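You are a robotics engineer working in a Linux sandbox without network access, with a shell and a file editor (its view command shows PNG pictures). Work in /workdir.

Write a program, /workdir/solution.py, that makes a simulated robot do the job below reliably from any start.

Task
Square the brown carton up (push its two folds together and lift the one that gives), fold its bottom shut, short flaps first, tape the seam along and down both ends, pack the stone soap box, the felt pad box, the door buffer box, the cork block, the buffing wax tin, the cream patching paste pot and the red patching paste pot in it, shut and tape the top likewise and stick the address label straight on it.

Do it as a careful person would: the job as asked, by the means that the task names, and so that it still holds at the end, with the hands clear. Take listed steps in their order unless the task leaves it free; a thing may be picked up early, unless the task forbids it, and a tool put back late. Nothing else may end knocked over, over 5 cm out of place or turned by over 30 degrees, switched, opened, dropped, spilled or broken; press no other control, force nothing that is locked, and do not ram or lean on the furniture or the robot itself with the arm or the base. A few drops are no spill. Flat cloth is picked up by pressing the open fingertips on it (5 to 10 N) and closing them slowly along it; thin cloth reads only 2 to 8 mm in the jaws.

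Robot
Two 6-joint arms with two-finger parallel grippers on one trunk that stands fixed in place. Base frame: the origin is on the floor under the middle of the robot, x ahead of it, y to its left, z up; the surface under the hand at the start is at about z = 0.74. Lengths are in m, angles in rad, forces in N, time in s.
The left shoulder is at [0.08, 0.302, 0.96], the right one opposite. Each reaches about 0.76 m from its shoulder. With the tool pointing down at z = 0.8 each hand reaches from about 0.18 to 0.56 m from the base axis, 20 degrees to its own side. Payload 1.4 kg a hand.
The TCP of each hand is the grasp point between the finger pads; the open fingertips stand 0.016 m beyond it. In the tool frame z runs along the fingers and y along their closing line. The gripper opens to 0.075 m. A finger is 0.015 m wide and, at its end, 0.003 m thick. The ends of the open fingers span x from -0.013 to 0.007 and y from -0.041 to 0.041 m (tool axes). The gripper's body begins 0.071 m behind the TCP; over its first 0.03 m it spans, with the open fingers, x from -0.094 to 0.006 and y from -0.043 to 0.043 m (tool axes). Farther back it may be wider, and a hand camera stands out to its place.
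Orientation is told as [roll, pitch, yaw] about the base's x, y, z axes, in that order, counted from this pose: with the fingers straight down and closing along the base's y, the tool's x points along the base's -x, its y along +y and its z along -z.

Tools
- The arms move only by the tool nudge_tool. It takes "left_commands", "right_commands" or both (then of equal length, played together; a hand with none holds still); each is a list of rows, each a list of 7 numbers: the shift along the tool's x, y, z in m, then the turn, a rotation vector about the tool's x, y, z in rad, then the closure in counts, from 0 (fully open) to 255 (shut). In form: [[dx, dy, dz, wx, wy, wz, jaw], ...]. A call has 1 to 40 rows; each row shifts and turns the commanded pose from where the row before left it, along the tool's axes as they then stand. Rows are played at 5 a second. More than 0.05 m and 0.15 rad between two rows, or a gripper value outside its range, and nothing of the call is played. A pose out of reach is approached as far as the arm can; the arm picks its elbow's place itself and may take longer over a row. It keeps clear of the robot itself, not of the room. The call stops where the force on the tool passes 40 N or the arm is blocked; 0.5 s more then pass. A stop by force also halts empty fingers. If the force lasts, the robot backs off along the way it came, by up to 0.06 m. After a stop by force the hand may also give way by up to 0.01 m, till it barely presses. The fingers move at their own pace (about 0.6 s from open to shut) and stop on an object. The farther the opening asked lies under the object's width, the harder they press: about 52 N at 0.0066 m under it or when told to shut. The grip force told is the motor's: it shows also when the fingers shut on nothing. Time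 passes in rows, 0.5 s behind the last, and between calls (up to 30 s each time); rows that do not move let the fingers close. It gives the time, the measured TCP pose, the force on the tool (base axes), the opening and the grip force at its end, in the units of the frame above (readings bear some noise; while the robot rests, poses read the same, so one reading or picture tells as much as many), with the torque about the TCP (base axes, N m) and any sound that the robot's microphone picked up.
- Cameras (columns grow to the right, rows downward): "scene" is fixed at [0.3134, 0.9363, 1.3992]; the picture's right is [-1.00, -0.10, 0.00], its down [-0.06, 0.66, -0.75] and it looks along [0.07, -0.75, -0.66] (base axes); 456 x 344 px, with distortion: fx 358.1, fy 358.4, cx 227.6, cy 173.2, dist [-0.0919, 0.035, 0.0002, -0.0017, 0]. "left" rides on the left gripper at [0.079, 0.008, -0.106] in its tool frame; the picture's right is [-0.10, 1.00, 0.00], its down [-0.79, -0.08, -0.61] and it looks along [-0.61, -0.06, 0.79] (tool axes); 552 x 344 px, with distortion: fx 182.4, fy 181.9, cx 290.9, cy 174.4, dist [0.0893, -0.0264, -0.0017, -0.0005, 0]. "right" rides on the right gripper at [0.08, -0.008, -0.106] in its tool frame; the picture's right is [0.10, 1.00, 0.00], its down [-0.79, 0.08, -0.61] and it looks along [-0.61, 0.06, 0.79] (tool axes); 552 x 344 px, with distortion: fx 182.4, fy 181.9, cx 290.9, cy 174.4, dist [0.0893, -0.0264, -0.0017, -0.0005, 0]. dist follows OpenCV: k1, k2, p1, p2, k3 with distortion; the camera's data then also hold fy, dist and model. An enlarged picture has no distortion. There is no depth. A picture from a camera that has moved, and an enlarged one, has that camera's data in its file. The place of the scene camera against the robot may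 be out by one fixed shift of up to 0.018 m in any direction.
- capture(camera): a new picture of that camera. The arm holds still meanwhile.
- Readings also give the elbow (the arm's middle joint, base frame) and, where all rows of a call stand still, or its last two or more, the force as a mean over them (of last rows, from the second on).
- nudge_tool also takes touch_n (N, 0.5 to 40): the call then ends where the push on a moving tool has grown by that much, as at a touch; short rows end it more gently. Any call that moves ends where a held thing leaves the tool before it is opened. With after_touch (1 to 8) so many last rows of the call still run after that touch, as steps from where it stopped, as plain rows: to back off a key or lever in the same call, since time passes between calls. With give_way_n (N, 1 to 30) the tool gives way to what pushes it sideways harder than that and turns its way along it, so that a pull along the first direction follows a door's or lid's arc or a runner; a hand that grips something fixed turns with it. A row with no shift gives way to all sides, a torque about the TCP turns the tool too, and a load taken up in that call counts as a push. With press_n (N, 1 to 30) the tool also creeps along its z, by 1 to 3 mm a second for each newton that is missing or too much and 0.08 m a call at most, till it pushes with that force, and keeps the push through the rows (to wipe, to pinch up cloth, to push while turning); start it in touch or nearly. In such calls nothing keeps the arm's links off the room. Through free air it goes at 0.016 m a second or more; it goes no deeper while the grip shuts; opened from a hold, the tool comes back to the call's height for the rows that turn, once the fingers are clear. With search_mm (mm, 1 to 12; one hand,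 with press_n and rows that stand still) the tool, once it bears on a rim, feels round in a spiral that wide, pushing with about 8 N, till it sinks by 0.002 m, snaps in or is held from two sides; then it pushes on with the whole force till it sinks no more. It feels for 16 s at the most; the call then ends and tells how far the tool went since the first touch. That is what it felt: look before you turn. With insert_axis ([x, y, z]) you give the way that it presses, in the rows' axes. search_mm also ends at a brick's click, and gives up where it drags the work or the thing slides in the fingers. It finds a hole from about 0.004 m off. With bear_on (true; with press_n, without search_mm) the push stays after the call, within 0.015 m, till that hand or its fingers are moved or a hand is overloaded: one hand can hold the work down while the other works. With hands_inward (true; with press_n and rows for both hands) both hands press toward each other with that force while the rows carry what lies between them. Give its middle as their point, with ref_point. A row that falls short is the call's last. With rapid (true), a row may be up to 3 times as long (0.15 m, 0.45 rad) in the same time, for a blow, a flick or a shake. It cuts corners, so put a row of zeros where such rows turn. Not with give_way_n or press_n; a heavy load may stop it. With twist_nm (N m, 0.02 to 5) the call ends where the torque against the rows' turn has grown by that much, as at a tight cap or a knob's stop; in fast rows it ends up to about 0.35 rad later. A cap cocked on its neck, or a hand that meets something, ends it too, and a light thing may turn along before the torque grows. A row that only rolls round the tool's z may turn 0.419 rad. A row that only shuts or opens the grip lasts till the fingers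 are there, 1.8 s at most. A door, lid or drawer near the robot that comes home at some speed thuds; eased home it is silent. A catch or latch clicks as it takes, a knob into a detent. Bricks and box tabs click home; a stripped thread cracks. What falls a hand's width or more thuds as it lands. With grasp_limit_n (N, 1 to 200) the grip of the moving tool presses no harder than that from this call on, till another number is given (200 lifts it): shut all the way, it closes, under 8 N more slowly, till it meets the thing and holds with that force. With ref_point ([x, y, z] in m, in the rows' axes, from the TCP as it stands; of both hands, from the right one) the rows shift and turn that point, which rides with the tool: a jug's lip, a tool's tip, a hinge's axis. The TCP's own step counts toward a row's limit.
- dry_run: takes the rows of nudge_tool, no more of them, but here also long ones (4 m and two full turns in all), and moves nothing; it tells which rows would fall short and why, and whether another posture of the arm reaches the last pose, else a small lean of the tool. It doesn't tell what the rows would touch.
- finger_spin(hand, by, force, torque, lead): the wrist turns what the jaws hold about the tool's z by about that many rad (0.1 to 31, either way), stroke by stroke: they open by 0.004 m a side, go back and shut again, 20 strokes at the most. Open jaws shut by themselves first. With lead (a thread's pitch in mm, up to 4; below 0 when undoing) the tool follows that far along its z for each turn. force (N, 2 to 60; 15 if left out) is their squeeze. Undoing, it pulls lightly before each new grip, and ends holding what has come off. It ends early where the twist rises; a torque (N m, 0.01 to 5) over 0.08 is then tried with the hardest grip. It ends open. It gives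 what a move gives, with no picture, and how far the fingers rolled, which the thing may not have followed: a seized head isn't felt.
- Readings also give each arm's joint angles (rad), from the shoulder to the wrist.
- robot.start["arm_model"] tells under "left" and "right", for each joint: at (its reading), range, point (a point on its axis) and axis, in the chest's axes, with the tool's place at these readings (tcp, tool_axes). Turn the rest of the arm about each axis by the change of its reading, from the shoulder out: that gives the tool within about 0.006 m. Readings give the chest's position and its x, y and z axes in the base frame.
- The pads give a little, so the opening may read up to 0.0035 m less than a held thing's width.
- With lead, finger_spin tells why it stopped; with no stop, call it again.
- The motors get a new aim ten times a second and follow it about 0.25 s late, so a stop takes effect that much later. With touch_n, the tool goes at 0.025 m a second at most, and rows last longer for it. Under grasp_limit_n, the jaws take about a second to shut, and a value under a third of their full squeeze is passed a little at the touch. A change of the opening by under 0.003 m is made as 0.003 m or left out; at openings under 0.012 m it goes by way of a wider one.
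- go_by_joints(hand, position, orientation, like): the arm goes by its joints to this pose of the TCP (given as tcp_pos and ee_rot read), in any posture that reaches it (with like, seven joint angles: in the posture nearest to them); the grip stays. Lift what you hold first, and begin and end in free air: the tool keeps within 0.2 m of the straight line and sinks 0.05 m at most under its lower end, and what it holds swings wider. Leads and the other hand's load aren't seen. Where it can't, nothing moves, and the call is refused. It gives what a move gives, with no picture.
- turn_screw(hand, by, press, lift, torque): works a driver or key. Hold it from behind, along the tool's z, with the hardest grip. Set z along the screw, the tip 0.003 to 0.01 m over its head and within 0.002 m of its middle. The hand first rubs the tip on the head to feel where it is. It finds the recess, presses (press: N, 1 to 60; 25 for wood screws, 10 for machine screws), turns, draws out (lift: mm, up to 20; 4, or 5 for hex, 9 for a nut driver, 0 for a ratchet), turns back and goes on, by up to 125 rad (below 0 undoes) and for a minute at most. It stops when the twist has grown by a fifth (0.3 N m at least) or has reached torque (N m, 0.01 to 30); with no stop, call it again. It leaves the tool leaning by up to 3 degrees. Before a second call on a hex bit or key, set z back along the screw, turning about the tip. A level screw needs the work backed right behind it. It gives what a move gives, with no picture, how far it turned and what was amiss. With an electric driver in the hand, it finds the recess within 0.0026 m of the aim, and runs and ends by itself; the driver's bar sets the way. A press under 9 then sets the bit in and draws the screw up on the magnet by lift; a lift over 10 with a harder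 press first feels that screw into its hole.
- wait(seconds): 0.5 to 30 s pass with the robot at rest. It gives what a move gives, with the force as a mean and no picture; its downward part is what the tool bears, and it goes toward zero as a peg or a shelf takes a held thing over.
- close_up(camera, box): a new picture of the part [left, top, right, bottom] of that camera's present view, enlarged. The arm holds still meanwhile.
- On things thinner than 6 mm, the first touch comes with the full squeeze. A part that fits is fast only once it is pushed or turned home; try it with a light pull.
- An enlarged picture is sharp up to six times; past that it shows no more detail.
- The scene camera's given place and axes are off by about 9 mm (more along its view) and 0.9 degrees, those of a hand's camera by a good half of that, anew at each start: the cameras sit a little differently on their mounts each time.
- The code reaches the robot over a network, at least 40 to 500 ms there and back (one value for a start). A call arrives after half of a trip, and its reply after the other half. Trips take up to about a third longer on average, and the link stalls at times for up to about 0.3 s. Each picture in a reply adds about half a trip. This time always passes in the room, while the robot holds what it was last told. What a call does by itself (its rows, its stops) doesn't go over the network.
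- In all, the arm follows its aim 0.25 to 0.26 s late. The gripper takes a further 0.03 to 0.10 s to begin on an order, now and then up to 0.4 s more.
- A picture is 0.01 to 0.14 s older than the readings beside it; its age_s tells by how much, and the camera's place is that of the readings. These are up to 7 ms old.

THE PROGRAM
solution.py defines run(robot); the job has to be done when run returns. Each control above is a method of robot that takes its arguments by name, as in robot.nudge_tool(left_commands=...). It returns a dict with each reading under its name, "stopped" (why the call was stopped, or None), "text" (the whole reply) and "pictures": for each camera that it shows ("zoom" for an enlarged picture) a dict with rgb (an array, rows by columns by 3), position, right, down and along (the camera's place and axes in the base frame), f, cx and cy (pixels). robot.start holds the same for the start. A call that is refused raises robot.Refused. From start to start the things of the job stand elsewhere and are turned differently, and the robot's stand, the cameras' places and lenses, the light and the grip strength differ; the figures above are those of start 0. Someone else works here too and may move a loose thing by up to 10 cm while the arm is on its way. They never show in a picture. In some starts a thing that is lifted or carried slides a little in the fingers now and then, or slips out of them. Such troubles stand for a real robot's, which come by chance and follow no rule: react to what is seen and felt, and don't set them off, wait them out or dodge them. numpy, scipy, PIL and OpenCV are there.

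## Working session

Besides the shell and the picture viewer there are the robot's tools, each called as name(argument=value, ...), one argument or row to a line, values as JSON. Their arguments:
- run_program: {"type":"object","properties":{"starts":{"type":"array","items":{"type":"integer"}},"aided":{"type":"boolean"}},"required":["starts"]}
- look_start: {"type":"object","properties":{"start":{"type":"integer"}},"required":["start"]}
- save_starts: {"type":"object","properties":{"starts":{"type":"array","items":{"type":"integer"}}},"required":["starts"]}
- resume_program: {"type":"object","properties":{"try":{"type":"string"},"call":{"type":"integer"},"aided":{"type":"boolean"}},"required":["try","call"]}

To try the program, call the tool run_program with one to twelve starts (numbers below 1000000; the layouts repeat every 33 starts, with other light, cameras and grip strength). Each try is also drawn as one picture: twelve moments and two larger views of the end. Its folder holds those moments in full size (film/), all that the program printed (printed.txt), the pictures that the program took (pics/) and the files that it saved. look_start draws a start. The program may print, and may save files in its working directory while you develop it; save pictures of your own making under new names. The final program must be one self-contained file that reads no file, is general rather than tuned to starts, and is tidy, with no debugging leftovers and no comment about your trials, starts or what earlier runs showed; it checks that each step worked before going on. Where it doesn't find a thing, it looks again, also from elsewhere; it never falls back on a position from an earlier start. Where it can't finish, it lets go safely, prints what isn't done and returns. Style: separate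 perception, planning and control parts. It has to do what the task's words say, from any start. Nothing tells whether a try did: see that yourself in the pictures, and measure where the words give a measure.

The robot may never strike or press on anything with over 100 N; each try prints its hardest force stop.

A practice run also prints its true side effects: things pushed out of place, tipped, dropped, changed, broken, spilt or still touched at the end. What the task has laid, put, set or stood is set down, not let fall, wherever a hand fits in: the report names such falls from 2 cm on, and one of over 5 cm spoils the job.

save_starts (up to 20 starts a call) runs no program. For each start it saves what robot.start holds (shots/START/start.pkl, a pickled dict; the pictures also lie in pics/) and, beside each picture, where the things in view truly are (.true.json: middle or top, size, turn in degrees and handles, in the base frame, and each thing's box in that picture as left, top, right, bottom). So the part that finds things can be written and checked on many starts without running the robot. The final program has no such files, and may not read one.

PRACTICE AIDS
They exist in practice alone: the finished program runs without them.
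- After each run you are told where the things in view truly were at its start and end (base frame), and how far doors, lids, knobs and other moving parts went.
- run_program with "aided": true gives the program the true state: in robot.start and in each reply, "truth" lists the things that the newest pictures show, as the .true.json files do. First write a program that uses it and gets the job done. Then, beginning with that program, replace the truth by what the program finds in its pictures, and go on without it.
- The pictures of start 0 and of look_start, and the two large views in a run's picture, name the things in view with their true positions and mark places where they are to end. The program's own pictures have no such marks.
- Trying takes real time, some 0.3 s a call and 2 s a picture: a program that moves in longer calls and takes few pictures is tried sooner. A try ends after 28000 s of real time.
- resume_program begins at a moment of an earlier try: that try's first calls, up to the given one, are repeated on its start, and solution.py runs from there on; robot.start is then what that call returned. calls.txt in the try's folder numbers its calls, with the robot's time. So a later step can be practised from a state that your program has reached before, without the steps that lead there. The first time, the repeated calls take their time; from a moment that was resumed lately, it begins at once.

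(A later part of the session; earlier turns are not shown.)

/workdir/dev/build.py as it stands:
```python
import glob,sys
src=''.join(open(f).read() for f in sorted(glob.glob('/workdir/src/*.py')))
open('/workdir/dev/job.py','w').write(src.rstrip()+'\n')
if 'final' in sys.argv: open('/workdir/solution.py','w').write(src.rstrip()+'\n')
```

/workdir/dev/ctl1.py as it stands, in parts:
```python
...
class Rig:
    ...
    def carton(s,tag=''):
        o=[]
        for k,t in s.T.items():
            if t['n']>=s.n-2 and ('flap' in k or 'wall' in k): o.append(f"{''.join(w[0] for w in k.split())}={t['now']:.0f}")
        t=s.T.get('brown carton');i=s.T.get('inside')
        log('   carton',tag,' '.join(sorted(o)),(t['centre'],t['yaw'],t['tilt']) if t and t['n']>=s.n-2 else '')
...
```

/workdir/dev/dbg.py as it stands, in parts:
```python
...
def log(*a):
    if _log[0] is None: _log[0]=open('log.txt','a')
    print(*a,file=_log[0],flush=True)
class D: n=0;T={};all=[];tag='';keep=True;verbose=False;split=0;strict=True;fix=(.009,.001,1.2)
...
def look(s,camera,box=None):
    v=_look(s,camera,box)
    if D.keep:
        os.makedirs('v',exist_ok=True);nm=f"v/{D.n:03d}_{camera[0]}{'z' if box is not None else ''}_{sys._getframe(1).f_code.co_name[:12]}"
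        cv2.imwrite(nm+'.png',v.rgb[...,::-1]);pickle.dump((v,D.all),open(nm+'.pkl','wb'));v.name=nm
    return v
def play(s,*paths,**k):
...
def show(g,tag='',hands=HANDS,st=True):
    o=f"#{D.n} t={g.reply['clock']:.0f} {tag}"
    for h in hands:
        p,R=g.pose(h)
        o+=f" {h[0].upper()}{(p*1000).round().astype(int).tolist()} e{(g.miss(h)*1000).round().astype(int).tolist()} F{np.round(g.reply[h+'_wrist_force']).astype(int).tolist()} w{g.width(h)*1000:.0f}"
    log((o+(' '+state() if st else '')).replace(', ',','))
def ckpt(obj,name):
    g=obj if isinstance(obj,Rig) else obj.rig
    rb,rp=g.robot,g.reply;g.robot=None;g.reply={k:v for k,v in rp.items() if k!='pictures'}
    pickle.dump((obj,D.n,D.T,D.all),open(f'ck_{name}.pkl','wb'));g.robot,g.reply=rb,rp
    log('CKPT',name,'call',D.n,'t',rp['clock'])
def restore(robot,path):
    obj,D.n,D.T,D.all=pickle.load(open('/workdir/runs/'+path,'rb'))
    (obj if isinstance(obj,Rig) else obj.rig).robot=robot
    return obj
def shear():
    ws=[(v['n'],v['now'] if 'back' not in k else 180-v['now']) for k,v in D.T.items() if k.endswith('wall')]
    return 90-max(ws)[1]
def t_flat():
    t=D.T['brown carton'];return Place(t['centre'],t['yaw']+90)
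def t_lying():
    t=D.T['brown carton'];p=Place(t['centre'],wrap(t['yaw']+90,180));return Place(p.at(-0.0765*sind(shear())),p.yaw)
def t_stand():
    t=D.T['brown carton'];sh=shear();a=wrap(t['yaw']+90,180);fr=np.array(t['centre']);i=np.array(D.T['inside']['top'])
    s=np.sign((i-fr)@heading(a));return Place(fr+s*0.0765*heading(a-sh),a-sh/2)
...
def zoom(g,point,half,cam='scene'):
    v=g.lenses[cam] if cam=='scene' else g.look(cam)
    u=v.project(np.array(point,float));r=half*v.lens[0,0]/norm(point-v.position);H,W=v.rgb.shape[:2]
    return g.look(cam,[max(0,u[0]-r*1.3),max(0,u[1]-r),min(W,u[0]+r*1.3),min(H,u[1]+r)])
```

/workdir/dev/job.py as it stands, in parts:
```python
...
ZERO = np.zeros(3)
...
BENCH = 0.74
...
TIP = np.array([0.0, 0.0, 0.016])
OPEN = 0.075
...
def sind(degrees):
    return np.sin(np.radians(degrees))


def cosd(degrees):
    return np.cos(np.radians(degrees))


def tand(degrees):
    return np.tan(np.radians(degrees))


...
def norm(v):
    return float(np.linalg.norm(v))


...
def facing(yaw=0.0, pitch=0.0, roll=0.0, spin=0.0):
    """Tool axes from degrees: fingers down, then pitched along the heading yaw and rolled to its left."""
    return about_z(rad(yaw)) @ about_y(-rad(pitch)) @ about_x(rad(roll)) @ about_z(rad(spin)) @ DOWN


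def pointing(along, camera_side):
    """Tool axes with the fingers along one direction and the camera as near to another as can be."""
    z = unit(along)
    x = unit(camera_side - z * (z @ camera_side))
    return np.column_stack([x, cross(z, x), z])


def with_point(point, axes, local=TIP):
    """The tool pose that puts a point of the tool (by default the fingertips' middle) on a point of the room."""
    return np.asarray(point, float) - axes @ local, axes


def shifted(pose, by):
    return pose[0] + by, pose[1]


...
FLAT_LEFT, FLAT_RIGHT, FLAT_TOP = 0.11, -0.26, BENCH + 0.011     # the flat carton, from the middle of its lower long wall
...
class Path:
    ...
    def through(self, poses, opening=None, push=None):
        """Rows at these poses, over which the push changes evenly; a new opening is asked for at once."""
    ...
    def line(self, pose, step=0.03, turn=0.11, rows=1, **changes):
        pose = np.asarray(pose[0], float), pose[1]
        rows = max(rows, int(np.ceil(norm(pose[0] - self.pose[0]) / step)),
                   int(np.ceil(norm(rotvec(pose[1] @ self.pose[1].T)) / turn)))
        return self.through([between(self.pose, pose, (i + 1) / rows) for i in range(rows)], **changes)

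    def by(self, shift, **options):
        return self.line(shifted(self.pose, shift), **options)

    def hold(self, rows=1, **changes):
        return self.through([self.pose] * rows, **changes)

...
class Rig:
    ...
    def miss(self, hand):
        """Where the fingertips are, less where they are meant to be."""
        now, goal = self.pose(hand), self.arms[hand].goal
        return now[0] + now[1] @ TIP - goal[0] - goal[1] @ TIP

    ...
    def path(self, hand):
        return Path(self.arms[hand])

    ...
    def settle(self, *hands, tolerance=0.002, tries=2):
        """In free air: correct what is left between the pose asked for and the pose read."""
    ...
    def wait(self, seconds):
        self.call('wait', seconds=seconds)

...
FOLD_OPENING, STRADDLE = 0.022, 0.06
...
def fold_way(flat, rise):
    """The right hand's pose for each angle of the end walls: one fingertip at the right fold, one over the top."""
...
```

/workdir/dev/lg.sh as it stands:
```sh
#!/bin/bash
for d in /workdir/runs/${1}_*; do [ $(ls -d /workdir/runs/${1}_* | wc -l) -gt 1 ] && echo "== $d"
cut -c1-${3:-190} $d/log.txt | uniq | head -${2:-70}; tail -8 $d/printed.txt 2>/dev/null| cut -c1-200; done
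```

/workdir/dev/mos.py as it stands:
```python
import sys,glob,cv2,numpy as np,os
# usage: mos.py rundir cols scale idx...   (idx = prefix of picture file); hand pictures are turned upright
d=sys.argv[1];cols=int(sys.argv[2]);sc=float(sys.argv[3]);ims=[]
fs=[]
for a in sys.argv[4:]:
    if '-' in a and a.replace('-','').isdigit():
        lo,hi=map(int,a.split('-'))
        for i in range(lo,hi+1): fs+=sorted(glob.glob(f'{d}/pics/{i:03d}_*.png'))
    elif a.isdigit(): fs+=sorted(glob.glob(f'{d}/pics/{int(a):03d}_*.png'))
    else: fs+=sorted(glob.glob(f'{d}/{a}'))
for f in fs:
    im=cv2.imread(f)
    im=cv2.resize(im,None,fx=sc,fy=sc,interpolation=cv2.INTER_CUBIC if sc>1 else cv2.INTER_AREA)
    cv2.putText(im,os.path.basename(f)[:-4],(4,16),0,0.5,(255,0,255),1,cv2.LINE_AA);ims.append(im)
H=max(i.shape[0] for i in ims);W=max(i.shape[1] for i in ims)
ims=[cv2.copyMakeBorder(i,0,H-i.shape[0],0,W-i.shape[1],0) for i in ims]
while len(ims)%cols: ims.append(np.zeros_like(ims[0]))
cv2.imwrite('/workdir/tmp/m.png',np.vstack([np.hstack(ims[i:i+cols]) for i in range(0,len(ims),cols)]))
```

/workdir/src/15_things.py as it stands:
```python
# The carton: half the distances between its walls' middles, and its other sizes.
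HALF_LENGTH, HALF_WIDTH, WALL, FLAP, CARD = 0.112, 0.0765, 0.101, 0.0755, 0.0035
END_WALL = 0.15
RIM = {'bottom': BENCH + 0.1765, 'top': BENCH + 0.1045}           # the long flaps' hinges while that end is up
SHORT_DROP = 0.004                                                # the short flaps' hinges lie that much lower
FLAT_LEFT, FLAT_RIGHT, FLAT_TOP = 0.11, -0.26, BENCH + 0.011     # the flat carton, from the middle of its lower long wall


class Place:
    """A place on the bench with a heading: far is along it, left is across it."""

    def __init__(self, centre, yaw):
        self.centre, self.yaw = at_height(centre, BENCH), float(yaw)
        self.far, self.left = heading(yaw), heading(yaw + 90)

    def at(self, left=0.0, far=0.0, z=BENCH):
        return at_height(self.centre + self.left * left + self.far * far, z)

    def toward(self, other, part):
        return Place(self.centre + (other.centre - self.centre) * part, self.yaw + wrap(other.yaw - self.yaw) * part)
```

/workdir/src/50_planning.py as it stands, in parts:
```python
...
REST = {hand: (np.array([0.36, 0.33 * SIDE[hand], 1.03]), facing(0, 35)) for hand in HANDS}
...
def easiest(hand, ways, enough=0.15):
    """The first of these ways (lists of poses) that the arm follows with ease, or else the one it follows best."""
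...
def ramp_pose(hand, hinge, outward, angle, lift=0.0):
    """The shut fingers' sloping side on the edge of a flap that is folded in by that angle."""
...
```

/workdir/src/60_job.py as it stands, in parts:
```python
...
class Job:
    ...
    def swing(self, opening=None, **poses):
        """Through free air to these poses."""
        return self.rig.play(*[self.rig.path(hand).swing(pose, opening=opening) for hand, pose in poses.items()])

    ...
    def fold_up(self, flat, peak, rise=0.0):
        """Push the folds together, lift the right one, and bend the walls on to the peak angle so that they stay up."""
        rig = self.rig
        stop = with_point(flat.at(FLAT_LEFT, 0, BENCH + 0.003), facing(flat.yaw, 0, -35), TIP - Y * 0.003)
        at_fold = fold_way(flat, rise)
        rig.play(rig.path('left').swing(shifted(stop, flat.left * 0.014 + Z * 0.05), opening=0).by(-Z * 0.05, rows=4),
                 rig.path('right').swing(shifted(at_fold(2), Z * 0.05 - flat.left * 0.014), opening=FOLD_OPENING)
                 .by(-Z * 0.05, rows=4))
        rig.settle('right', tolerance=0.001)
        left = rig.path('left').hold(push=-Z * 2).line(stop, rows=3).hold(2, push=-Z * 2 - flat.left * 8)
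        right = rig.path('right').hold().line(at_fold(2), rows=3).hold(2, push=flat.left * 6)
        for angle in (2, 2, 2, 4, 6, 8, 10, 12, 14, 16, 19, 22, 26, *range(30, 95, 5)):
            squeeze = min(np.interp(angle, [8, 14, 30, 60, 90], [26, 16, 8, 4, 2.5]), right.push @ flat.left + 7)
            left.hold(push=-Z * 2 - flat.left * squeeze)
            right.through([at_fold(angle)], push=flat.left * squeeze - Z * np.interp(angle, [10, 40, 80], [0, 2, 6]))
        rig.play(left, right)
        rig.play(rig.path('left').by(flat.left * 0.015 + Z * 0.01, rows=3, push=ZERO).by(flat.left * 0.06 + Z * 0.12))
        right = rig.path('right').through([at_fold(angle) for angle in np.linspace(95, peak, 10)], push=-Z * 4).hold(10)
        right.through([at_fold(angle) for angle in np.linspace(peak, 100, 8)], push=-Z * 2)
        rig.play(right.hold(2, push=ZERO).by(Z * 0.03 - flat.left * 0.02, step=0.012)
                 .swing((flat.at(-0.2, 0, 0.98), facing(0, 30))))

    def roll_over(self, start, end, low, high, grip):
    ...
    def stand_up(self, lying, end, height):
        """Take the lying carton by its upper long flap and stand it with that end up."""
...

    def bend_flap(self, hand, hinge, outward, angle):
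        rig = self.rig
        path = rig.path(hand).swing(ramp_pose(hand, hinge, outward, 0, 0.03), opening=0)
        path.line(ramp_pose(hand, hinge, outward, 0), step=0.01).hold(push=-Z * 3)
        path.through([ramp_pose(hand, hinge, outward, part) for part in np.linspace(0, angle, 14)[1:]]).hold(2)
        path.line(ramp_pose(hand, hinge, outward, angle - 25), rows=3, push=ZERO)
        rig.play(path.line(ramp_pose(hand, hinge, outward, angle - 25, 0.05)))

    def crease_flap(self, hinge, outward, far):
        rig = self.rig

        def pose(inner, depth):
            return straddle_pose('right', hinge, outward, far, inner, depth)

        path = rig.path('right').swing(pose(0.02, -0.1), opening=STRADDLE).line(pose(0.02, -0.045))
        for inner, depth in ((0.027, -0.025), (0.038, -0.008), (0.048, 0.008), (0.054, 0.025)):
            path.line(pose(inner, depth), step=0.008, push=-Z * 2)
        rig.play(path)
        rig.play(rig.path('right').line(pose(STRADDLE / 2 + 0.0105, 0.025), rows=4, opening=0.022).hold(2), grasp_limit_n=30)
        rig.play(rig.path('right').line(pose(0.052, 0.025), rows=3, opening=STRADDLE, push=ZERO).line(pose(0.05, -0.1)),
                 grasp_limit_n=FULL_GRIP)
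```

```bash
cd /workdir; dev/lg.sh 044 60 200; python3 dev/mos.py runs/044_start9 3 0.8 'v/*.png'
```

```text
#50 t=63 fold_up L[471,175,756] e[1,4,1] F[0,0,2] w0 R[472,-240,769] e[1,-4,1] F[0,1,3] w22 W=2.0 |[470,36,742] y-90 t0
#51 t=64 settle R[471,-236,768] e[-1,0,0] F[-9,1,2] w22 W=2.0 |[470,36,742] y-90 t0
#52 t=71 fold_up L[467,154,754] e[-3,-3,-1] F[1,1,3] w0 R[467,-65,911] e[2,3,3] F[6,0,8] w22 W=90.3 |[469,36,743] y-90 t1
#53 t=74 fold_up L[470,232,882] e[0,0,-2] F[1,-1,-2] w0 W=89.9 |[469,36,742] y-90 t0
#54 t=82 fold_up R[474,-164,978] e[3,1,-2] F[6,3,2] w22 W=84.7 |[469,22,742] y-89 t0
#55 t=84 swing R[362,-333,1032] e[2,-3,2] F[2,0,2] w22 W=84.7 |[469,22,742] y-89 t0
CKPT sq call 55 t 83.8
#56 t=92 stand_up L[423,14,960] e[-2,0,-3] F[-1,0,0] w3 W=79.4 bbf=-3 |[482,21,777] y-89 t17
#57 t=97 stand_up L[519,10,982] e[2,1,12] F[8,-3,7] w3 W=76.7 |[382,-55,866] y-60 t90
#58 t=101 stand_up L[362,332,1033] e[2,2,3] F[4,1,3] w40 W=76.7 |[382,-55,866] y-60 t90
CKPT t1 call 59 t 101.1
[ 0.4555 -0.033   0.74  ] 23.550000000000004
#60 t=104  .10 R[388,25,1024] e[-3,1,-4] F[-7,-4,-4] w0 W=76.7 |[382,-55,866] y-60 t90
#61 t=107  .20 R[409,71,994] e[-2,3,2] F[4,4,4] w0 W=76.7 lbf=5 |[389,-72,866] y-60 t90
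#62 t=110  .30 R[427,28,972] e[-2,0,27] F[0,-1,9] w0 W=85.0 lbf=46 |[381,-79,867] y-68 t90
#63 t=112 bend_flap R[419,42,1019] e[-1,-1,-4] F[4,1,1] w0 W=85.4 lbf=21 |[381,-82,866] y-68 t90
[ 0.4537 -0.0591  0.74  ] 19.900000000000006
#65 t=115  .10 R[397,46,1020] e[-2,0,-7] F[5,5,2] w60 W=85.4 lbf=21 |[381,-82,866] y-68 t90
#66 t=118  .20 R[395,49,953] e[-5,14,11] F[2,6,8] w59 W=85.3 lbf=47 |[381,-83,866] y-68 t90
#67 t=120 crease_flap R[407,23,910] e[0,6,6] F[0,1,6] w59 W=87.9 lbf=118 |[384,-93,866] y-68 t90
  STOP #68 crease_flap:918 stopped in row 7 (right hand): the held thing left the tool; the commanded pose is now the measured one
#68 t=122 crease_flap R[405,28,904] e[0,0,0] F[2,1,1] w21 W=87.0 lbf=144 |[383,-91,866] y-69 t90
#69 t=125 crease_flap R[403,22,1025] e[0,2,-2] F[1,-1,-3] w60 W=87.4 lbf=77 |[383,-90,866] y-69 t90
[ 0.4555 -0.0658  0.74  ] 19.900000000000006
#71 t=128  .10 R[478,-148,1021] e[0,1,-7] F[8,6,4] w0 W=87.4 lbf=77 |[383,-90,866] y-69 t90
#72 t=131  .20 R[493,-178,994] e[-1,-1,0] F[-6,-8,0] w0 W=87.1 lbf=76 rbf=6 |[380,-83,866] y-69 t90
#73 t=134  .30 R[476,-126,947] e[-1,3,1] F[0,-1,6] w0 W=87.2 lbf=76 rbf=68 |[381,-85,866] y-70 t90
#74 t=136 bend_flap R[480,-146,1022] e[-1,0,-2] F[0,-1,-3] w0 W=87.1 lbf=76 rbf=34 |[379,-79,866] y-70 t90
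[ 0.4518 -0.0566  0.74  ] 18.75
#76 t=139  .10 R[476,-171,1018] e[3,2,-6] F[-6,-2,-4] w60 W=87.1 lbf=76 rbf=34 |[379,-79,866] y-70 t90
#77 t=142  .20 R[470,-168,947] e[-1,-4,5] F[0,-1,6] w60 W=87.1 rbf=59 |[379,-79,866] y-70 t90
#78 t=144 crease_flap R[465,-149,912] e[0,-5,9] F[-8,-5,2] w60 W=87.4 rbf=113 |[377,-73,866] y-70 t90
#79 t=146 crease_flap R[467,-156,911] e[-3,2,7] F[1,2,6] w23 W=87.5 rbf=129 |[377,-78,866] y-68 t90
#80 t=148 crease_flap R[463,-149,1028] e[0,1,0] F[-1,-2,-4] w60 W=87.5 lbf=76 rbf=66 |[376,-78,866] y-69 t90
#82 t=151 swing R[357,-332,1034] e[-3,-2,4] F[3,-1,3] w60 W=87.5 rbf=66 |[376,-78,866] y-69 t90
#83 t=151  L[361,331,1031] e[1,1,1] F[0,0,1] w40 R[357,-332,1034] e[-3,-2,4] F[3,-1,3] w60 W=87.5 rbf=66 |[376,-78,866] y-69 t90
CKPT short call 83 t 150.6
```

View /workdir/tmp/m.png

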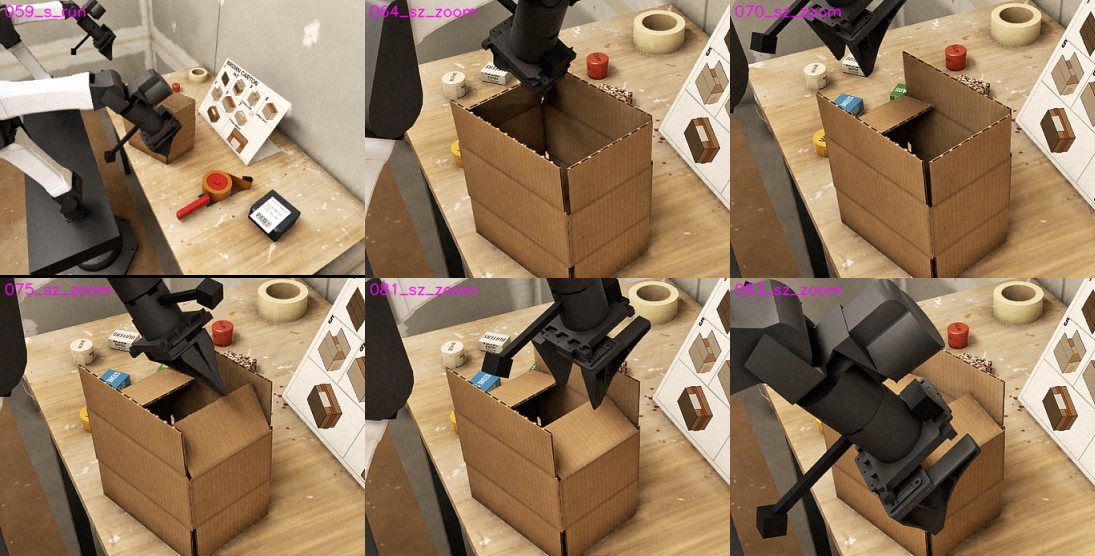

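```bash
cd /workdir; grep -E "where (cap|held|REST)|#.* w0" runs/030_start9/log.txt | sed -E 's/(bw|lw|rw|bc)\[[^]]*\](=[0-9]+)?//g' | cut -c1-150; echo; grep -E "where" runs/031_start9/log.txt | sed -E 's/(bw|lw|rw|bc)\[[^]]*\](=[0-9]+)?//g' | cut -c1-110
```

```text
#108 w0.04 t=185.7 rt=3.6 r p=[0.381 0.047 0.892] e=[-1. -1. -3.] re=[-0.3  0.3 -0. ] F=[2.2, 1.5, 1.4] w=0.0398 g=0.9 STOP=stopped in row 6 (right ha
   where cap bbf=-1  y-65.0 t90  fbf=-1 ftf=1 lbf=138 ltf=0 
   where REST bbf=-1  y-67.0 t90  fbf=-2 lbf=74  rbf=72
#116 w0.04 t=194.4 rt=2.7 r p=[0.395 0.052 0.899] e=[-5.  1. -4.] re=[-0.2  1.1  0.5] F=[-8.5, -8.8, 0.3] w=0.0393 g=2.7
   where cap  y-66.0 t90  fbf=-1 ftf=1 lbf=136 ltf=0 
   where held  y-66.0 t90  fbf=-1 ftf=1 lbf=136 ltf=0 
   where REST bbf=-1  y-67.0 t90  fbf=-1 lbf=97  rbf=72
#125 w0.022 t=224.9 rt=4.8 r p=[0.394 0.049 0.895] e=[-1. -1. -3.] re=[-0.3  0.3 -0. ] F=[-0.8, 0.3, 0.3] w=0.0219 g=2.2 STOP=stopped in row 6 (right 
   where cap  y-66.0 t90  fbf=-1 ftf=1 lbf=154 ltf=0 
   where REST bbf=-1  y-68.0 t90  fbf=-1 lbf=105  rbf=72
#133 w0.022 t=234.2 rt=3.6 r p=[0.402 0.042 0.893] e=[ -2.  -4. -10.] re=[-1.4  0.9 -0.2] F=[6.3, 5.0, 3.1] w=0.0205 g=2.6
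   where cap  y-67.0 t90  fbf=-1 ftf=1 lbf=158 ltf=-0 
   where held  y-67.0 t90  fbf=-1 ftf=1 lbf=158 ltf=-0 
   where REST bbf=-1  y-69.0 t90  fbf=-1 lbf=114  rbf=72
#144 w0.022 t=268.1 rt=5.4 r p=[ 0.477 -0.15   0.896] e=[-1. -0. -2.] re=[-0.1  0.3 -0. ] F=[1.6, 1.4, 2.0] w=0.0212 g=2.4 STOP=stopped in row 6 (righ
   where cap bbf=-1  y-68.0 t90  fbf=-1 ftf=1 lbf=96 rbf=152 rtf=0 
   where REST bbf=-1  y-66.0 t90  fbf=-1 ftf=1 lbf=96 rbf=94 rtf=0 
#152 w0.022 t=277.8 rt=4.7 r p=[ 0.484 -0.16   0.895] e=[-1. -0. -2.] re=[-0.1  0.3 -0. ] F=[-2.8, -1.2, -1.0] w=0.0214 g=4.1 STOP=stopped in row 6 (r
   where cap bbf=-1  y-65.0 t90  fbf=-1 ftf=0 lbf=96 rbf=153 rtf=0 
   where REST bbf=-1  y-64.0 t90  fbf=-1 ftf=0 lbf=96 rbf=95 rtf=0 
#160 w0.012 t=286.8 rt=3.8 r p=[ 0.493 -0.172  0.897] e=[-1.  0. -6.] re=[-0.3  0.8 -0.1] F=[-12.2, -2.6, 0.4] w=0.0232 g=3.5
   where cap bbf=-1  y-63.0 t90  fbf=-1 ftf=0 lbf=96 rbf=156 rtf=0 
   where REST bbf=-1  y-62.0 t90  fbf=-1 lbf=96 rbf=89 rtf=-0 
#168 w0.0 t=295.8 rt=3.1 r p=[ 0.501 -0.184  0.892] e=[ -3.   3. -12.] re=[0.6 1.6 0.2] F=[10.8, 4.1, 5.0] w=0.017 g=2.1
   where cap bbf=-1  y-61.0 t90  fbf=-1 ftf=0 lbf=96 rbf=161 rtf=-0 
   where REST bbf=-1  y-59.0 t90  fbf=-1 lbf=96 rbf=96 rtf=-0 

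   where  bbf=-1  y-59.0 t90  fbf=-1 lbf=96  rbf=96
   where  bbf=-1  y-59.0 t90  fbf=-1 lbf=96  rbf=92
   where moved bbf=-1  y-59.0 t90  fbf=-1 lbf=96  rbf=92
   where  bbf=-1  y-59.0 t90  fbf=18 lbf=96  rbf=92
   where  bbf=-1  y-59.0 t90  fbf=38 lbf=96  rbf=92
   where  bbf=-3  y-59.0 t90  fbf=59 lbf=96  rbf=92
   where  bbf=-13  y-56.0 t93  fbf=65 lbf=96  rbf=92
   where  bbf=-1  y-60.0 t90  fbf=49 lbf=96 ltf=0  rbf=92
   where  bbf=-1  y-64.0 t90  fbf=37 lbf=96 ltf=0  rbf=92
   where  bbf=-1  y-66.0 t90 btf=1  fbf=37 lbf=96  rbf=92
   where  bbf=0  y-64.0 t90 btf=1  fbf=37 lbf=96  rbf=92
   where  bbf=19  y-64.0 t90  fbf=37 lbf=96 ltf=0  rbf=92
   where  bbf=39  y-65.0 t90  fbf=37 lbf=96 ltf=0  rbf=92
   where  bbf=42  y-63.0 t77  fbf=43 lbf=96 ltf=0  rbf=92
   where  bbf=43  y-62.0 t54  fbf=42 lbf=96 ltf=-11  rbf=92
   where  bbf=34  y-56.0 t68  fbf=36 lbf=96 ltf=1  rbf=92
   where  bbf=23  y-42.0 t74  fbf=36 lbf=96 ltf=1  rbf=92
```

```bash
cd /workdir; python3 - <<'E'
p='/workdir/src/15_things.py';s=open(p).read()
s=s.replace("\n\nclass Place","""
# The tape gun lying on its side, as (left, far) from its roll's middle; far is from the handle to the roll.
HANDLE_LEFT, HANDLE_HEIGHT, GUN_HEIGHT = -0.027, BENCH + 0.025, BENCH + 0.029
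CARRY_GRIP, WORK_GRIP = -0.10, -0.085
ROLLER_AT, ROLLER = (-0.060, 0.107), 0.0115
GUN_WEIGHT = 7.0


class Place""",1)
open(p,'w').write(s)
p='/workdir/src/50_planning.py';s=open(p).read()
s=s.rstrip()+'''


def handle_pose(gun, to_work):
    """The hand on the lying gun's handle: as it comes, or the other way round, as it has to be to work the gun."""
    grip = WORK_GRIP if to_work else CARRY_GRIP
    return gun.at(HANDLE_LEFT, grip, HANDLE_HEIGHT), facing(gun.yaw + 180 * to_work)


def on_gun(left, far, to_work=True):
    """A point of the held gun's middle plane, in tool axes."""
    gun = Place(ZERO, 0)
    position, axes = handle_pose(gun, to_work)
    return axes.T @ (gun.at(left, far, GUN_HEIGHT) - position)


def roller_pose(carton, along, z, tilt):
    """The hand with the gun's roller over the seam, and the gun tilted from straight down toward the carton's left."""
    ahead = -Z * cosd(tilt) + carton.left * sind(tilt)
    return with_point(carton.at(along, 0, z), pointing(carton.far, ahead), on_gun(*ROLLER_AT))


def seam_pose(carton, along, z):
    """The left hand's open fingertips on both long flaps."""
    def pose(lean):
        return with_point(carton.at(along, 0, z), pointing(-Z - carton.left * tand(lean), carton.left))

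    return easiest('left', ([pose(lean)] for lean in (30, 25, 20, 15, 10, 0)))[0]


'''
open(p,'w').write(s)
p='/workdir/src/60_job.py';s=open(p).read()
s=s.replace("push=-Z * 4).hold(10)\n","push=-Z * 4)\n        rig.play(right)\n        rig.wait(15)\n        right = rig.path('right')\n")
s=s.replace("hold(push=-Z * 3)\n        path.through([ramp_pose(hand, hinge, outward, part) for part in np.linspace(0, angle, 14)[1:]]).hold(2)\n",
"hold(push=-Z * 3)\n        rig.play(path.through([ramp_pose(hand, hinge, outward, part) for part in np.linspace(0, angle, 14)[1:]]))\n        rig.wait(seconds)\n        path = rig.path(hand)\n").replace("outward, angle):\n        rig","outward, angle, seconds):\n        rig")
s=s.replace("""(0.054, 0.025)):
            path.line(pose(inner, depth), step=0.008, push=-Z * 2)""","""(0.052, 0.025)):
            path.line(pose(inner, depth), step=0.008, push=-Z * 4)""")
s=s.replace("""STRADDLE / 2 + 0.0105, 0.025), rows=4, opening=0.022).hold(2), grasp_limit_n=30)
""","""STRADDLE / 2 + 0.012, 0.025), rows=4, opening=0.026, push=-Z * 3),
                 grasp_limit_n=30)
        rig.wait(18)
""")
s=s.rstrip()+'''

    def take_gun(self, gun, to_work):
        rig = self.rig
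        pose = handle_pose(gun, to_work)
        rig.play(rig.path('right').swing(shifted(pose, Z * 0.09), opening=0.065).line(shifted(pose, Z * 0.045)))
        rig.settle('right')
        rig.play(rig.path('right').line(pose, step=0.015).hold(3, opening=0))
        rig.arms['right'].carried = [(Z * GUN_WEIGHT, on_gun(-0.01, 0, to_work))]
        rig.play(rig.path('right').by(Z * 0.04, rows=5))

    def lay_gun(self, gun, to_work):
        rig = self.rig
        pose = handle_pose(gun, to_work)
        rig.play(rig.path('right').swing(shifted(pose, Z * 0.04)).line(pose, step=0.008))
        rig.arms['right'].carried = []
        rig.play(rig.path('right').hold(3).hold(3, opening=0.065).by(Z * 0.09))
'''
open(p,'w').write(s)
E
python3 dev/build.py; cat > solution.py <<'E'
import sys; sys.path.insert(0,'/workdir/dev')
from dbg import *
def run(robot):
    j=restore(robot,'036_start9/ck_drag.pkl');g=rig=j.rig
    j.fold_up(t_flat(),138)
    j.swing(right=REST['right']);show(g);ckpt(j,'sq')
    j.stand_up(t_lying(),Place([.45,-0.02],30),0.1765);g.look('scene');show(g);ckpt(j,'t1')
    D.verbose=True
    for s in (1,-1):
        c=t_stand();log(c.centre,c.yaw)
        H=c.at(s*HALF_LENGTH,0,RIM['bottom']-SHORT_DROP)
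        j.bend_flap('right',H,c.left*s,72,.5)
        c=t_stand();H=c.at(s*HALF_LENGTH,0,RIM['bottom']-SHORT_DROP)
        j.crease_flap(H,c.left*s,c.far);zoom(g,c.at(0,0,.93),.2)
    j.swing(right=REST['right']);ckpt(j,'short')
    for s in (1,-1):
        c=t_stand();log(c.centre,c.yaw)
        j.bend_flap('left',c.at(0,s*HALF_WIDTH,RIM['bottom']),c.far*s,75,8);zoom(g,c.at(0,0,.93),.2)
    ckpt(j,'long')
    c=t_stand();log(c.centre,c.yaw)
    g.play(g.path('left').swing(seam_pose(c,.085,RIM['bottom']+.08),opening=OPEN).line(seam_pose(c,.085,RIM['bottom']+.002),step=.012).hold(2,push=-Z*6))
    zoom(g,c.at(0,0,.93),.2);ckpt(j,'press')
E
```

```text
(no output)
```

resume_program(
  try="runs/036_start9",
  call=49,
  aided=true,
)

```text
start 9: the program crashed; ended at 116 s after 12 calls; force stops 0; side effects: none; picture: runs/045_start9/film.png
truly, at the start (base frame, m): brown carton middle [0.498, -0.03, 0.742], turned -98.0 degrees; stone soap box middle [0.429, 0.272, 0.754], turned -140.0 degrees; brown carton inside top [0.454, -0.024, 0.818], turned -98.0 degrees; felt pad box middle [0.559, 0.254, 0.756], turned 136.0 degrees; door buffer box middle [0.51, 0.42, 0.752], turned 135.0 degrees; cork block middle [0.682, 0.232, 0.753], turned 36.0 degrees; buffing wax tin middle [0.374, 0.162, 0.755], turned 38.0 degrees; patching paste pot middle [0.417, 0.404, 0.76], turned 57.0 degrees; patching paste pot middle [0.702, 0.341, 0.76], turned -101.0 degrees; address label middle [0.611, -0.557, 0.815], turned -79.0 degrees; brown carton front bottom flap middle [0.41, -0.018, 0.742], turned to 0.0 degrees (shut 90.0, open 0.0); brown carton back bottom flap middle [0.389, -0.166, 0.751], turned to 0.0 degrees (shut 90.0, open 0.0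); brown carton left bottom flap middle [0.419, 0.016, 0.748], turned to 0.0 degrees (shut 90.0, open 0.0); brown carton back wall middle [0.477, -0.179, 0.751], turned to 178.0 degrees (shut 90.0, open 0.0); brown carton left wall middle [0.503, 0.005, 0.748], turned to 2.0 degrees (shut 90.0, open 0.0); brown carton right wall middle [0.472, -0.214, 0.744], turned to 2.0 degrees (shut 90.0, open 0.0)
truly, at the end (base frame, m): brown carton middle [0.457, -0.006, 0.742], turned -90.0 degrees; stone soap box middle [0.429, 0.272, 0.754], turned -140.0 degrees; brown carton inside top [0.412, -0.006, 0.818], turned -90.0 degrees; felt pad box middle [0.559, 0.254, 0.756], turned 136.0 degrees; door buffer box middle [0.51, 0.42, 0.752], turned 135.0 degrees; cork block middle [0.682, 0.232, 0.753], turned 36.0 degrees; buffing wax tin middle [0.374, 0.164, 0.755], turned 37.0 degrees; patching paste pot middle [0.417, 0.404, 0.76], turned 57.0 degrees; patching paste pot middle [0.702, 0.341, 0.76], turned -101.0 degrees; address label middle [0.611, -0.557, 0.815], turned -79.0 degrees; red tape gun middle [0.504, -0.369, 0.769], turned 7.0 degrees; brown carton right bottom flap middle [0.373, -0.191, 0.744], turned to 0.1 degrees (shut 90.0, open 0.0); brown carton back bottom flap middle [0.369, -0.156, 0.751], turned to 0.0 degrees (shut 90.0, open 0.0); brown carton right wall middle [0.458, -0.191, 0.744], turned to 2.0 degrees (shut 90.0, open 0.0); brown carton back wall middle [0.458, -0.156, 0.751], turned to 178.0 degrees (shut 90.0, open 0.0); brown carton back top flap middle [0.547, -0.155, 0.751], turned to 0.0 degrees (shut 90.0, open 0.0)
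truly, parts that move: brown carton front bottom flap turns from 90 (shut) to 0 (open) degrees: 0 at the start, 0 to 0.1 on the way, 0.1 at the end; brown carton back bottom flap turns from 90 (shut) to 0 (open) degrees: 0 at the start, 0 to 0 on the way, 0 at the end; brown carton left bottom flap turns from 90 (shut) to 0 (open) degrees: 0 at the start, 0 to 0 on the way, 0 at the end; brown carton back wall turns from 90 (shut) to 0 (open) degrees: 178 at the start, 178 to 178 on the way, 178 at the end; brown carton left wall turns from 90 (shut) to 0 (open) degrees: 2 at the start, 2 to 2 on the way, 2 at the end; brown carton right wall turns from 90 (shut) to 0 (open) degrees: 2 at the start, 2 to 2 on the way, 2 at the end; brown carton right bottom flap turns from 90 (shut) to 0 (open) degrees: -0 at the start, -0 to 0.1 on the way, 0.1 at the end; brown carton back top flap turns from 90 (shut) to 0 (open) degrees: 0 at the start, 0 to 0 on the way, 0 at the end
Traceback (most recent call last):
  File "solution.py", line 12, in run
    j.bend_flap('right',H,c.left*s,72,.5)
    ~~~~~~~~~~~^^^^^^^^^^^^^^^^^^^^^^^^^^
  File "/workdir/dev/job.py", line 940, in bend_flap
    rig.play(path.through([ramp_pose(hand, hinge, outward, part) for part in np.linspace(0, angle, 14)[1:]]))
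    ~~~~~~~~^^^^^^^^^^^^^^^^^^^^^^^^^^^^^^^^^^^^^^^^^^^^^^^^^^^^^^^^^^^^^^^^^^^^^^^^^^^^^^^^^^^^^^^^^^^^^^^^^
  File "/workdir/dev/dbg.py", line 31, in play
    if m<-0.1 and D.strict: raise Exception('margin')
                            ^^^^^^^^^^^^^^^^^^^^^^^^^
Exception: margin
```

```bash
cd /workdir; dev/lg.sh 045 60 200; python3 dev/mos.py runs/045_start9 3 0.8 'v/*.png'
```

```text
#57 t=98  L[470,231,887] e[1,-2,3] F[0,0,-1] w0 R[360,-331,1031] e[0,-1,1] F[3,-1,2] w22 W=2.0 |[466,5,742] y-89 t0
CKPT sq call 57 t 98.5
#61 t=115  L[360,331,1031] e[0,1,1] F[4,0,3] w40 R[359,-331,1029] e[-1,-1,-1] F[2,0,2] w22 W=2.0 |[466,5,742] y-89 t0
CKPT t1 call 61 t 115.4
[0.4617 0.081  0.74  ] -42.8
  !! margin right -0.92 [ 54.  56.  46.  54. 127. 170.]
    ~~~~~~~~~~~^^^^^^^^^^^^^^^^^^^^^^^^^^
  File "/workdir/dev/job.py", line 940, in bend_flap
    rig.play(path.through([ramp_pose(hand, hinge, outward, part) for part in np.linspace(0, angle, 14)[1:]]))
    ~~~~~~~~^^^^^^^^^^^^^^^^^^^^^^^^^^^^^^^^^^^^^^^^^^^^^^^^^^^^^^^^^^^^^^^^^^^^^^^^^^^^^^^^^^^^^^^^^^^^^^^^^
  File "/workdir/dev/dbg.py", line 31, in play
    if m<-0.1 and D.strict: raise Exception('margin')
                            ^^^^^^^^^^^^^^^^^^^^^^^^^
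Exception: margin
```

View /workdir/tmp/m.png

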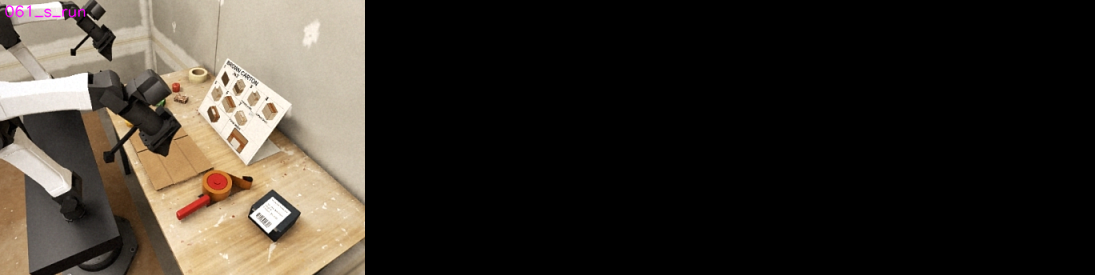

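```bash
cd /workdir; cat > solution.py <<'E'
import sys; sys.path.insert(0,'/workdir/dev')
from dbg import *
def tipz(g):
    o=[]
    for h,l in (('left',TIP-Y*.003),('right',TIP-Y*FOLD_OPENING/2)):
        p,R=g.pose(h);o.append(p+R@l)
    return o
def rep(g,tag):
    a,b=tipz(g);t=D.T.get('back wall')
    log(f"  {tag} zL={1000*(a[2]-BENCH):.1f} zR={1000*(b[2]-BENCH):.1f} yL={1000*a[1]:.0f} d={1000*norm(a-b):.1f} Fy={g.reply['left_wrist_force'][1]:.0f},{g.reply['right_wrist_force'][1]:.0f} Fz={g.reply['left_wrist_force'][2]:.0f},{g.reply['right_wrist_force'][2]:.0f} W={90-shear():.1f} bwz={t['centre'][2]}")
def run(robot):
    j=restore(robot,'036_start9/ck_drag.pkl');g=rig=j.rig;D.strict=False
    for rise in (-.004,.003,-.002,.0015,0):
        flat=t_flat();log('rise',rise,flat.centre,flat.yaw)
        stop = with_point(flat.at(FLAT_LEFT, 0, BENCH + 0.003), facing(flat.yaw, 0, -35), TIP - Y * 0.003)
        at_fold = fold_way(flat, rise)
        low=shifted(at_fold(2),-Z*(.0087+rise)-flat.left*.014)
        rig.play(rig.path('left').swing(shifted(stop, flat.left * 0.014 + Z * 0.03), opening=0).by(-Z * 0.03, rows=4).hold(2,push=-Z*4),
                 rig.path('right').swing(shifted(low,Z*.03), opening=FOLD_OPENING).by(-Z * 0.03, rows=4).hold(2,push=-Z*4));rep(g,'bench')
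        rig.play(rig.path('right').hold(push=ZERO).line(shifted(at_fold(2),-flat.left*.009),rows=2).by(flat.left*.004,rows=2));rep(g,'up')
        rig.settle('right', tolerance=0.001);rep(g,'settled')
        left = rig.path('left').hold(push=-Z * 2).line(stop, rows=3).hold(2, push=-Z * 2 - flat.left * 6)
        right = rig.path('right').hold().line(at_fold(2), rows=3).hold(2, push=flat.left * 6)
        rig.play(left,right);rep(g,'6N')
        for F,a in ((14,2),(22,3),(30,4)):
            rig.play(rig.path('left').hold(2,push=-Z*2-flat.left*F),rig.path('right').line(at_fold(a),rows=2,push=flat.left*F));rep(g,f'{F}N')
            if 90-shear()>4 or norm(np.subtract(*tipz(g)))<.36: break
        rig.play(rig.path('left').hold(3,push=ZERO).by(flat.left*.014).by(Z*.04),rig.path('right').line(at_fold(2),rows=3,push=ZERO).by(-flat.left*.014).by(Z*.04));rep(g,'off')
E
```

```text
(no output)
```

resume_program(
  try="runs/036_start9",
  call=49,
  aided=true,
)

```text
start 9: the program ran to its end; ended at 122 s after 37 calls; force stops 0; side effects: cp gun was pushed out of place; picture: runs/046_start9/film.png
truly, at the start (base frame, m): brown carton middle [0.498, -0.03, 0.742], turned -98.0 degrees; stone soap box middle [0.429, 0.272, 0.754], turned -140.0 degrees; brown carton inside top [0.454, -0.024, 0.818], turned -98.0 degrees; felt pad box middle [0.559, 0.254, 0.756], turned 136.0 degrees; door buffer box middle [0.51, 0.42, 0.752], turned 135.0 degrees; cork block middle [0.682, 0.232, 0.753], turned 36.0 degrees; buffing wax tin middle [0.374, 0.162, 0.755], turned 38.0 degrees; patching paste pot middle [0.417, 0.404, 0.76], turned 57.0 degrees; patching paste pot middle [0.702, 0.341, 0.76], turned -101.0 degrees; address label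 middle [0.611, -0.557, 0.815], turned -79.0 degrees; brown carton front bottom flap middle [0.41, -0.018, 0.742], turned to 0.0 degrees (shut 90.0, open 0.0); brown carton back bottom flap middle [0.389, -0.166, 0.751], turned to 0.0 degrees (shut 90.0, open 0.0); brown carton left bottom flap middle [0.419, 0.016, 0.748], turned to 0.0 degrees (shut 90.0, open 0.0); brown carton back wall middle [0.477, -0.179, 0.751], turned to 178.0 degrees (shut 90.0, open 0.0); brown carton left wall middle [0.503, 0.005, 0.748], turned to 2.0 degrees (shut 90.0, open 0.0); brown carton right wall middle [0.472, -0.214, 0.744], turned to 2.0 degrees (shut 90.0, open 0.0)
truly, at the end (base frame, m): brown carton middle [0.391, -0.142, 0.742], turned -66.0 degrees; stone soap box middle [0.429, 0.272, 0.754], turned -140.0 degrees; felt pad box middle [0.559, 0.254, 0.756], turned 136.0 degrees; door buffer box middle [0.51, 0.42, 0.752], turned 135.0 degrees; cork block middle [0.682, 0.232, 0.753], turned 36.0 degrees; buffing wax tin middle [0.374, 0.167, 0.755], turned 35.0 degrees; patching paste pot middle [0.417, 0.404, 0.76], turned 57.0 degrees; patching paste pot middle [0.702, 0.341, 0.76], turned -101.0 degrees; address label middle [0.611, -0.557, 0.815], turned -79.0 degrees; brown carton right wall middle [0.467, -0.311, 0.744], turned to 2.0 degrees (shut 90.0, open 0.0); brown carton right top flap middle [0.544, -0.275, 0.744], turned to 0.0 degrees (shut 90.0, open 0.0); red tape gun middle [0.597, -0.425, 0.769], turned -5.0 degrees; brown carton left wall middle [0.376, -0.11, 0.748], turned to 2.0 degrees (shut 90.0, open 0.0); brown carton back wall middle [0.452, -0.278, 0.751], turned to 178.0 degrees (shut 90.0, open 0.0); brown carton back top flap middle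 [0.533, -0.242, 0.751], turned to 0.1 degrees (shut 90.0, open 0.0); brown carton left top flap middle [0.454, -0.075, 0.748], turned to 0.2 degrees (shut 90.0, open 0.0)
truly, parts that move: brown carton front bottom flap turns from 90 (shut) to 0 (open) degrees: 0 at the start, 0 to 0 on the way, 0 at the end; brown carton back bottom flap turns from 90 (shut) to 0 (open) degrees: 0 at the start, 0 to 0 on the way, 0 at the end; brown carton left bottom flap turns from 90 (shut) to 0 (open) degrees: 0 at the start, 0 to 0.2 on the way, 0.2 at the end; brown carton back wall turns from 90 (shut) to 0 (open) degrees: 178 at the start, 177.9 to 178 on the way, 178 at the end; brown carton left wall turns from 90 (shut) to 0 (open) degrees: 2 at the start, 2 to 2.1 on the way, 2 at the end; brown carton right wall turns from 90 (shut) to 0 (open) degrees: 2 at the start, 2 to 2 on the way, 2 at the end; brown carton right bottom flap turns from 90 (shut) to 0 (open) degrees: -0 at the start, -0 to 0.1 on the way, 0.1 at the end; brown carton back top flap turns from 90 (shut) to 0 (open) degrees: 0 at the start, 0 to 0.1 on the way, 0.1 at the end
```

```bash
cd /workdir; dev/lg.sh 046 60 200
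```

```text
rise -0.004 [0.4704 0.0357 0.74  ] 0.20000000000000284
  bench zL=1.9 zR=-1.9 yL=165 d=402.2 Fy=1,2 Fz=6,6 W=2.0 bwz=0.751
  up zL=2.0 zR=-0.3 yL=165 d=393.9 Fy=1,-2 Fz=7,-2 W=2.0 bwz=0.751
  settled zL=1.9 zR=3.8 yL=165 d=394.8 Fy=0,-1 Fz=7,-4 W=2.0 bwz=0.751
  6N zL=2.8 zR=6.3 yL=143 d=359.8 Fy=5,-5 Fz=3,-3 W=2.0 bwz=0.751
  14N zL=3.6 zR=6.8 yL=140 d=354.5 Fy=14,-12 Fz=4,-2 W=2.0 bwz=0.751
  off zL=42.2 zR=48.9 yL=160 d=400.5 Fy=-1,0 Fz=-2,-2 W=2.0 bwz=0.751
rise 0.003 [0.4673 0.0386 0.74  ] 1.2000000000000028
  bench zL=1.9 zR=-1.7 yL=164 d=402.4 Fy=-1,-1 Fz=5,4 W=2.0 bwz=0.75
  up zL=2.0 zR=9.2 yL=163 d=393.7 Fy=0,-1 Fz=5,-2 W=2.0 bwz=0.751
  settled zL=2.1 zR=12.5 yL=164 d=390.7 Fy=-1,0 Fz=6,-0 W=2.0 bwz=0.751
  6N zL=6.7 zR=21.1 yL=130 d=321.9 Fy=0,-1 Fz=3,-0 W=2.0 bwz=0.75
  14N zL=21.3 zR=34.6 yL=98 d=253.5 Fy=1,-0 Fz=0,-1 W=2.0 bwz=0.751
  off zL=45.0 zR=59.1 yL=161 d=394.1 Fy=1,0 Fz=-2,-3 W=2.0 bwz=0.751
rise -0.002 [0.465  0.0046 0.74  ] 2.200000000000003
  bench zL=2.0 zR=12.9 yL=127 d=393.8 Fy=-0,1 Fz=7,9 W=2.0 bwz=0.751
  up zL=2.2 zR=13.3 yL=127 d=387.0 Fy=0,-3 Fz=8,-1 W=2.0 bwz=0.751
  settled zL=2.1 zR=12.6 yL=127 d=386.4 Fy=1,-1 Fz=7,4 W=2.0 bwz=0.751
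  6N zL=5.8 zR=15.1 yL=98 d=325.8 Fy=2,-0 Fz=3,2 W=2.0 bwz=0.751
  14N zL=23.1 zR=27.5 yL=63 d=254.0 Fy=2,-1 Fz=1,0 W=2.0 bwz=0.751
  off zL=45.8 zR=42.8 yL=126 d=397.0 Fy=-0,0 Fz=-2,-2 W=2.0 bwz=0.751
rise 0.0015 [ 0.4647 -0.0285  0.74  ] 2.200000000000003
  bench zL=2.2 zR=27.2 yL=95 d=394.3 Fy=1,-0 Fz=7,16 W=2.0 bwz=0.751
  up zL=2.1 zR=28.1 yL=95 d=390.9 Fy=1,-4 Fz=6,6 W=2.0 bwz=0.751
  settled zL=2.0 zR=27.0 yL=95 d=390.9 Fy=1,-5 Fz=7,16 W=2.0 bwz=0.751
  6N zL=5.3 zR=14.7 yL=69 d=323.4 Fy=4,-1 Fz=3,5 W=2.0 bwz=0.751
  14N zL=19.6 zR=20.3 yL=35 d=252.3 Fy=2,0 Fz=1,3 W=2.0 bwz=0.752
  off zL=43.9 zR=27.9 yL=94 d=393.6 Fy=1,1 Fz=-2,-2 W=2.0 bwz=0.751
rise 0 [ 0.4212 -0.0994  0.74  ] 21.200000000000003
  !! margin right -0.26 [-12.  85.  14.  97.  67. -36.]
  bench zL=3.4 zR=2.6 yL=16 d=391.1 Fy=0,3 Fz=8,12 W=2.0 bwz=0.751
  !! margin right -0.25 [-12.  88.  14.  94.  67. -36.]
  up zL=3.6 zR=-8.2 yL=16 d=385.5 Fy=1,-0 Fz=8,1 W=2.0 bwz=0.75
  !! margin right -0.2 [-11.  87.  14.  95.  67. -35.]
  settled zL=3.6 zR=8.4 yL=16 d=398.4 Fy=1,3 Fz=8,7 W=2.0 bwz=0.75
  !! margin right -0.2 [-11.  87.  14.  95.  67. -35.]
  6N zL=11.5 zR=-14.2 yL=-8 d=354.6 Fy=3,-3 Fz=3,3 W=2.0 bwz=0.75
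  !! margin right -0.17 [-10.  87.  14.  95.  66. -35.]
  14N zL=10.8 zR=-0.5 yL=-8 d=364.1 Fy=12,-9 Fz=4,8 W=2.0 bwz=0.75
  !! margin right -0.17 [-10.  87.  14.  95.  66. -35.]
  22N zL=16.5 zR=10.7 yL=-16 d=366.2 Fy=16,-11 Fz=1,10 W=2.1 bwz=0.752
  !! margin right -0.17 [-10.  87.  14.  95.  66. -35.]
  STOP #85 run:26 stopped in row 3 (right hand): the arm was blocked (hand on something outside); the commanded pose is now the measured one
  30N zL=44.5 zR=1.7 yL=-53 d=369.0 Fy=1,-2 Fz=1,0 W=2.0 bwz=0.758
  !! margin right -0.28 [-12.  83.  14.  99.  67. -36.]
  off zL=82.1 zR=39.9 yL=-38 d=375.0 Fy=1,2 Fz=-4,1 W=2.0 bwz=0.751
```

```bash
cd /workdir; cat > solution.py <<'E'
import sys; sys.path.insert(0,'/workdir/dev')
from dbg import *
def tipz(g):
    o=[]
    for h,l in (('left',TIP-Y*.003),('right',TIP-Y*FOLD_OPENING/2)):
        p,R=g.pose(h);o.append(p+R@l)
    return o
def rep(g,tag):
    a,b=tipz(g);t=D.T.get('back wall')
    log(f"  {tag} zL={1000*(a[2]-BENCH):.1f} zR={1000*(b[2]-BENCH):.1f} yL={1000*a[1]:.0f} d={1000*norm(a-b):.1f} Fy={g.reply['left_wrist_force'][1]:.0f},{g.reply['right_wrist_force'][1]:.0f} Fz={g.reply['left_wrist_force'][2]:.0f},{g.reply['right_wrist_force'][2]:.0f} W={90-shear():.1f} bwz={t['centre'][2]}")
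def run(robot):
    j=restore(robot,'036_start9/ck_drag.pkl');g=rig=j.rig;D.strict=False
    for rise in (-.005,-.003,-.001,.001):
        flat=t_flat();log('rise',rise,flat.centre,flat.yaw)
        stop = with_point(flat.at(FLAT_LEFT, 0, BENCH + 0.003), facing(flat.yaw, 0, -35), TIP - Y * 0.003)
        low=shifted(fold_way(flat,0)(2),-Z*.0073-flat.left*.014)
        rig.play(rig.path('left').swing(shifted(stop, flat.left * 0.014 + Z * 0.03), opening=0).by(-Z * 0.03, rows=4).hold(2,push=-Z*3),
                 rig.path('right').swing(shifted(low,Z*.03), opening=FOLD_OPENING).by(-Z * 0.03, rows=4).hold(2,push=-Z*3));rep(g,'bench')
        off=rig.miss('right')[2];at_fold = fold_way(flat, rise+off);log('  off',round(off,4))
        rig.play(rig.path('right').hold(push=ZERO).line(shifted(at_fold(2),-flat.left*.012),rows=2).by(flat.left*.006,rows=2));rep(g,'up')
        rig.settle('right', tolerance=0.001);rep(g,'settled')
        left = rig.path('left').line(shifted(stop,-flat.left*.008), rows=5)
        right = rig.path('right').line(shifted(at_fold(2),flat.left*.008), rows=5)
        rig.play(left,right);rep(g,'in')
        for F,a in ((8,2),(15,2),(22,3),(29,4)):
            rig.play(rig.path('left').line(stop,rows=2,push=-Z*2-flat.left*F),rig.path('right').line(at_fold(a),rows=2,push=flat.left*F));rep(g,f'{F}N')
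            if 90-shear()>4 or norm(np.subtract(*tipz(g)))<.335: break
        rig.play(rig.path('left').hold(3,push=ZERO).by(flat.left*.014).by(Z*.04),rig.path('right').line(at_fold(2),rows=3,push=ZERO).by(-flat.left*.014).by(Z*.04));rep(g,'off')
        if norm(t_flat().centre-flat.centre)>.02: break
E
```

```text
(no output)
```

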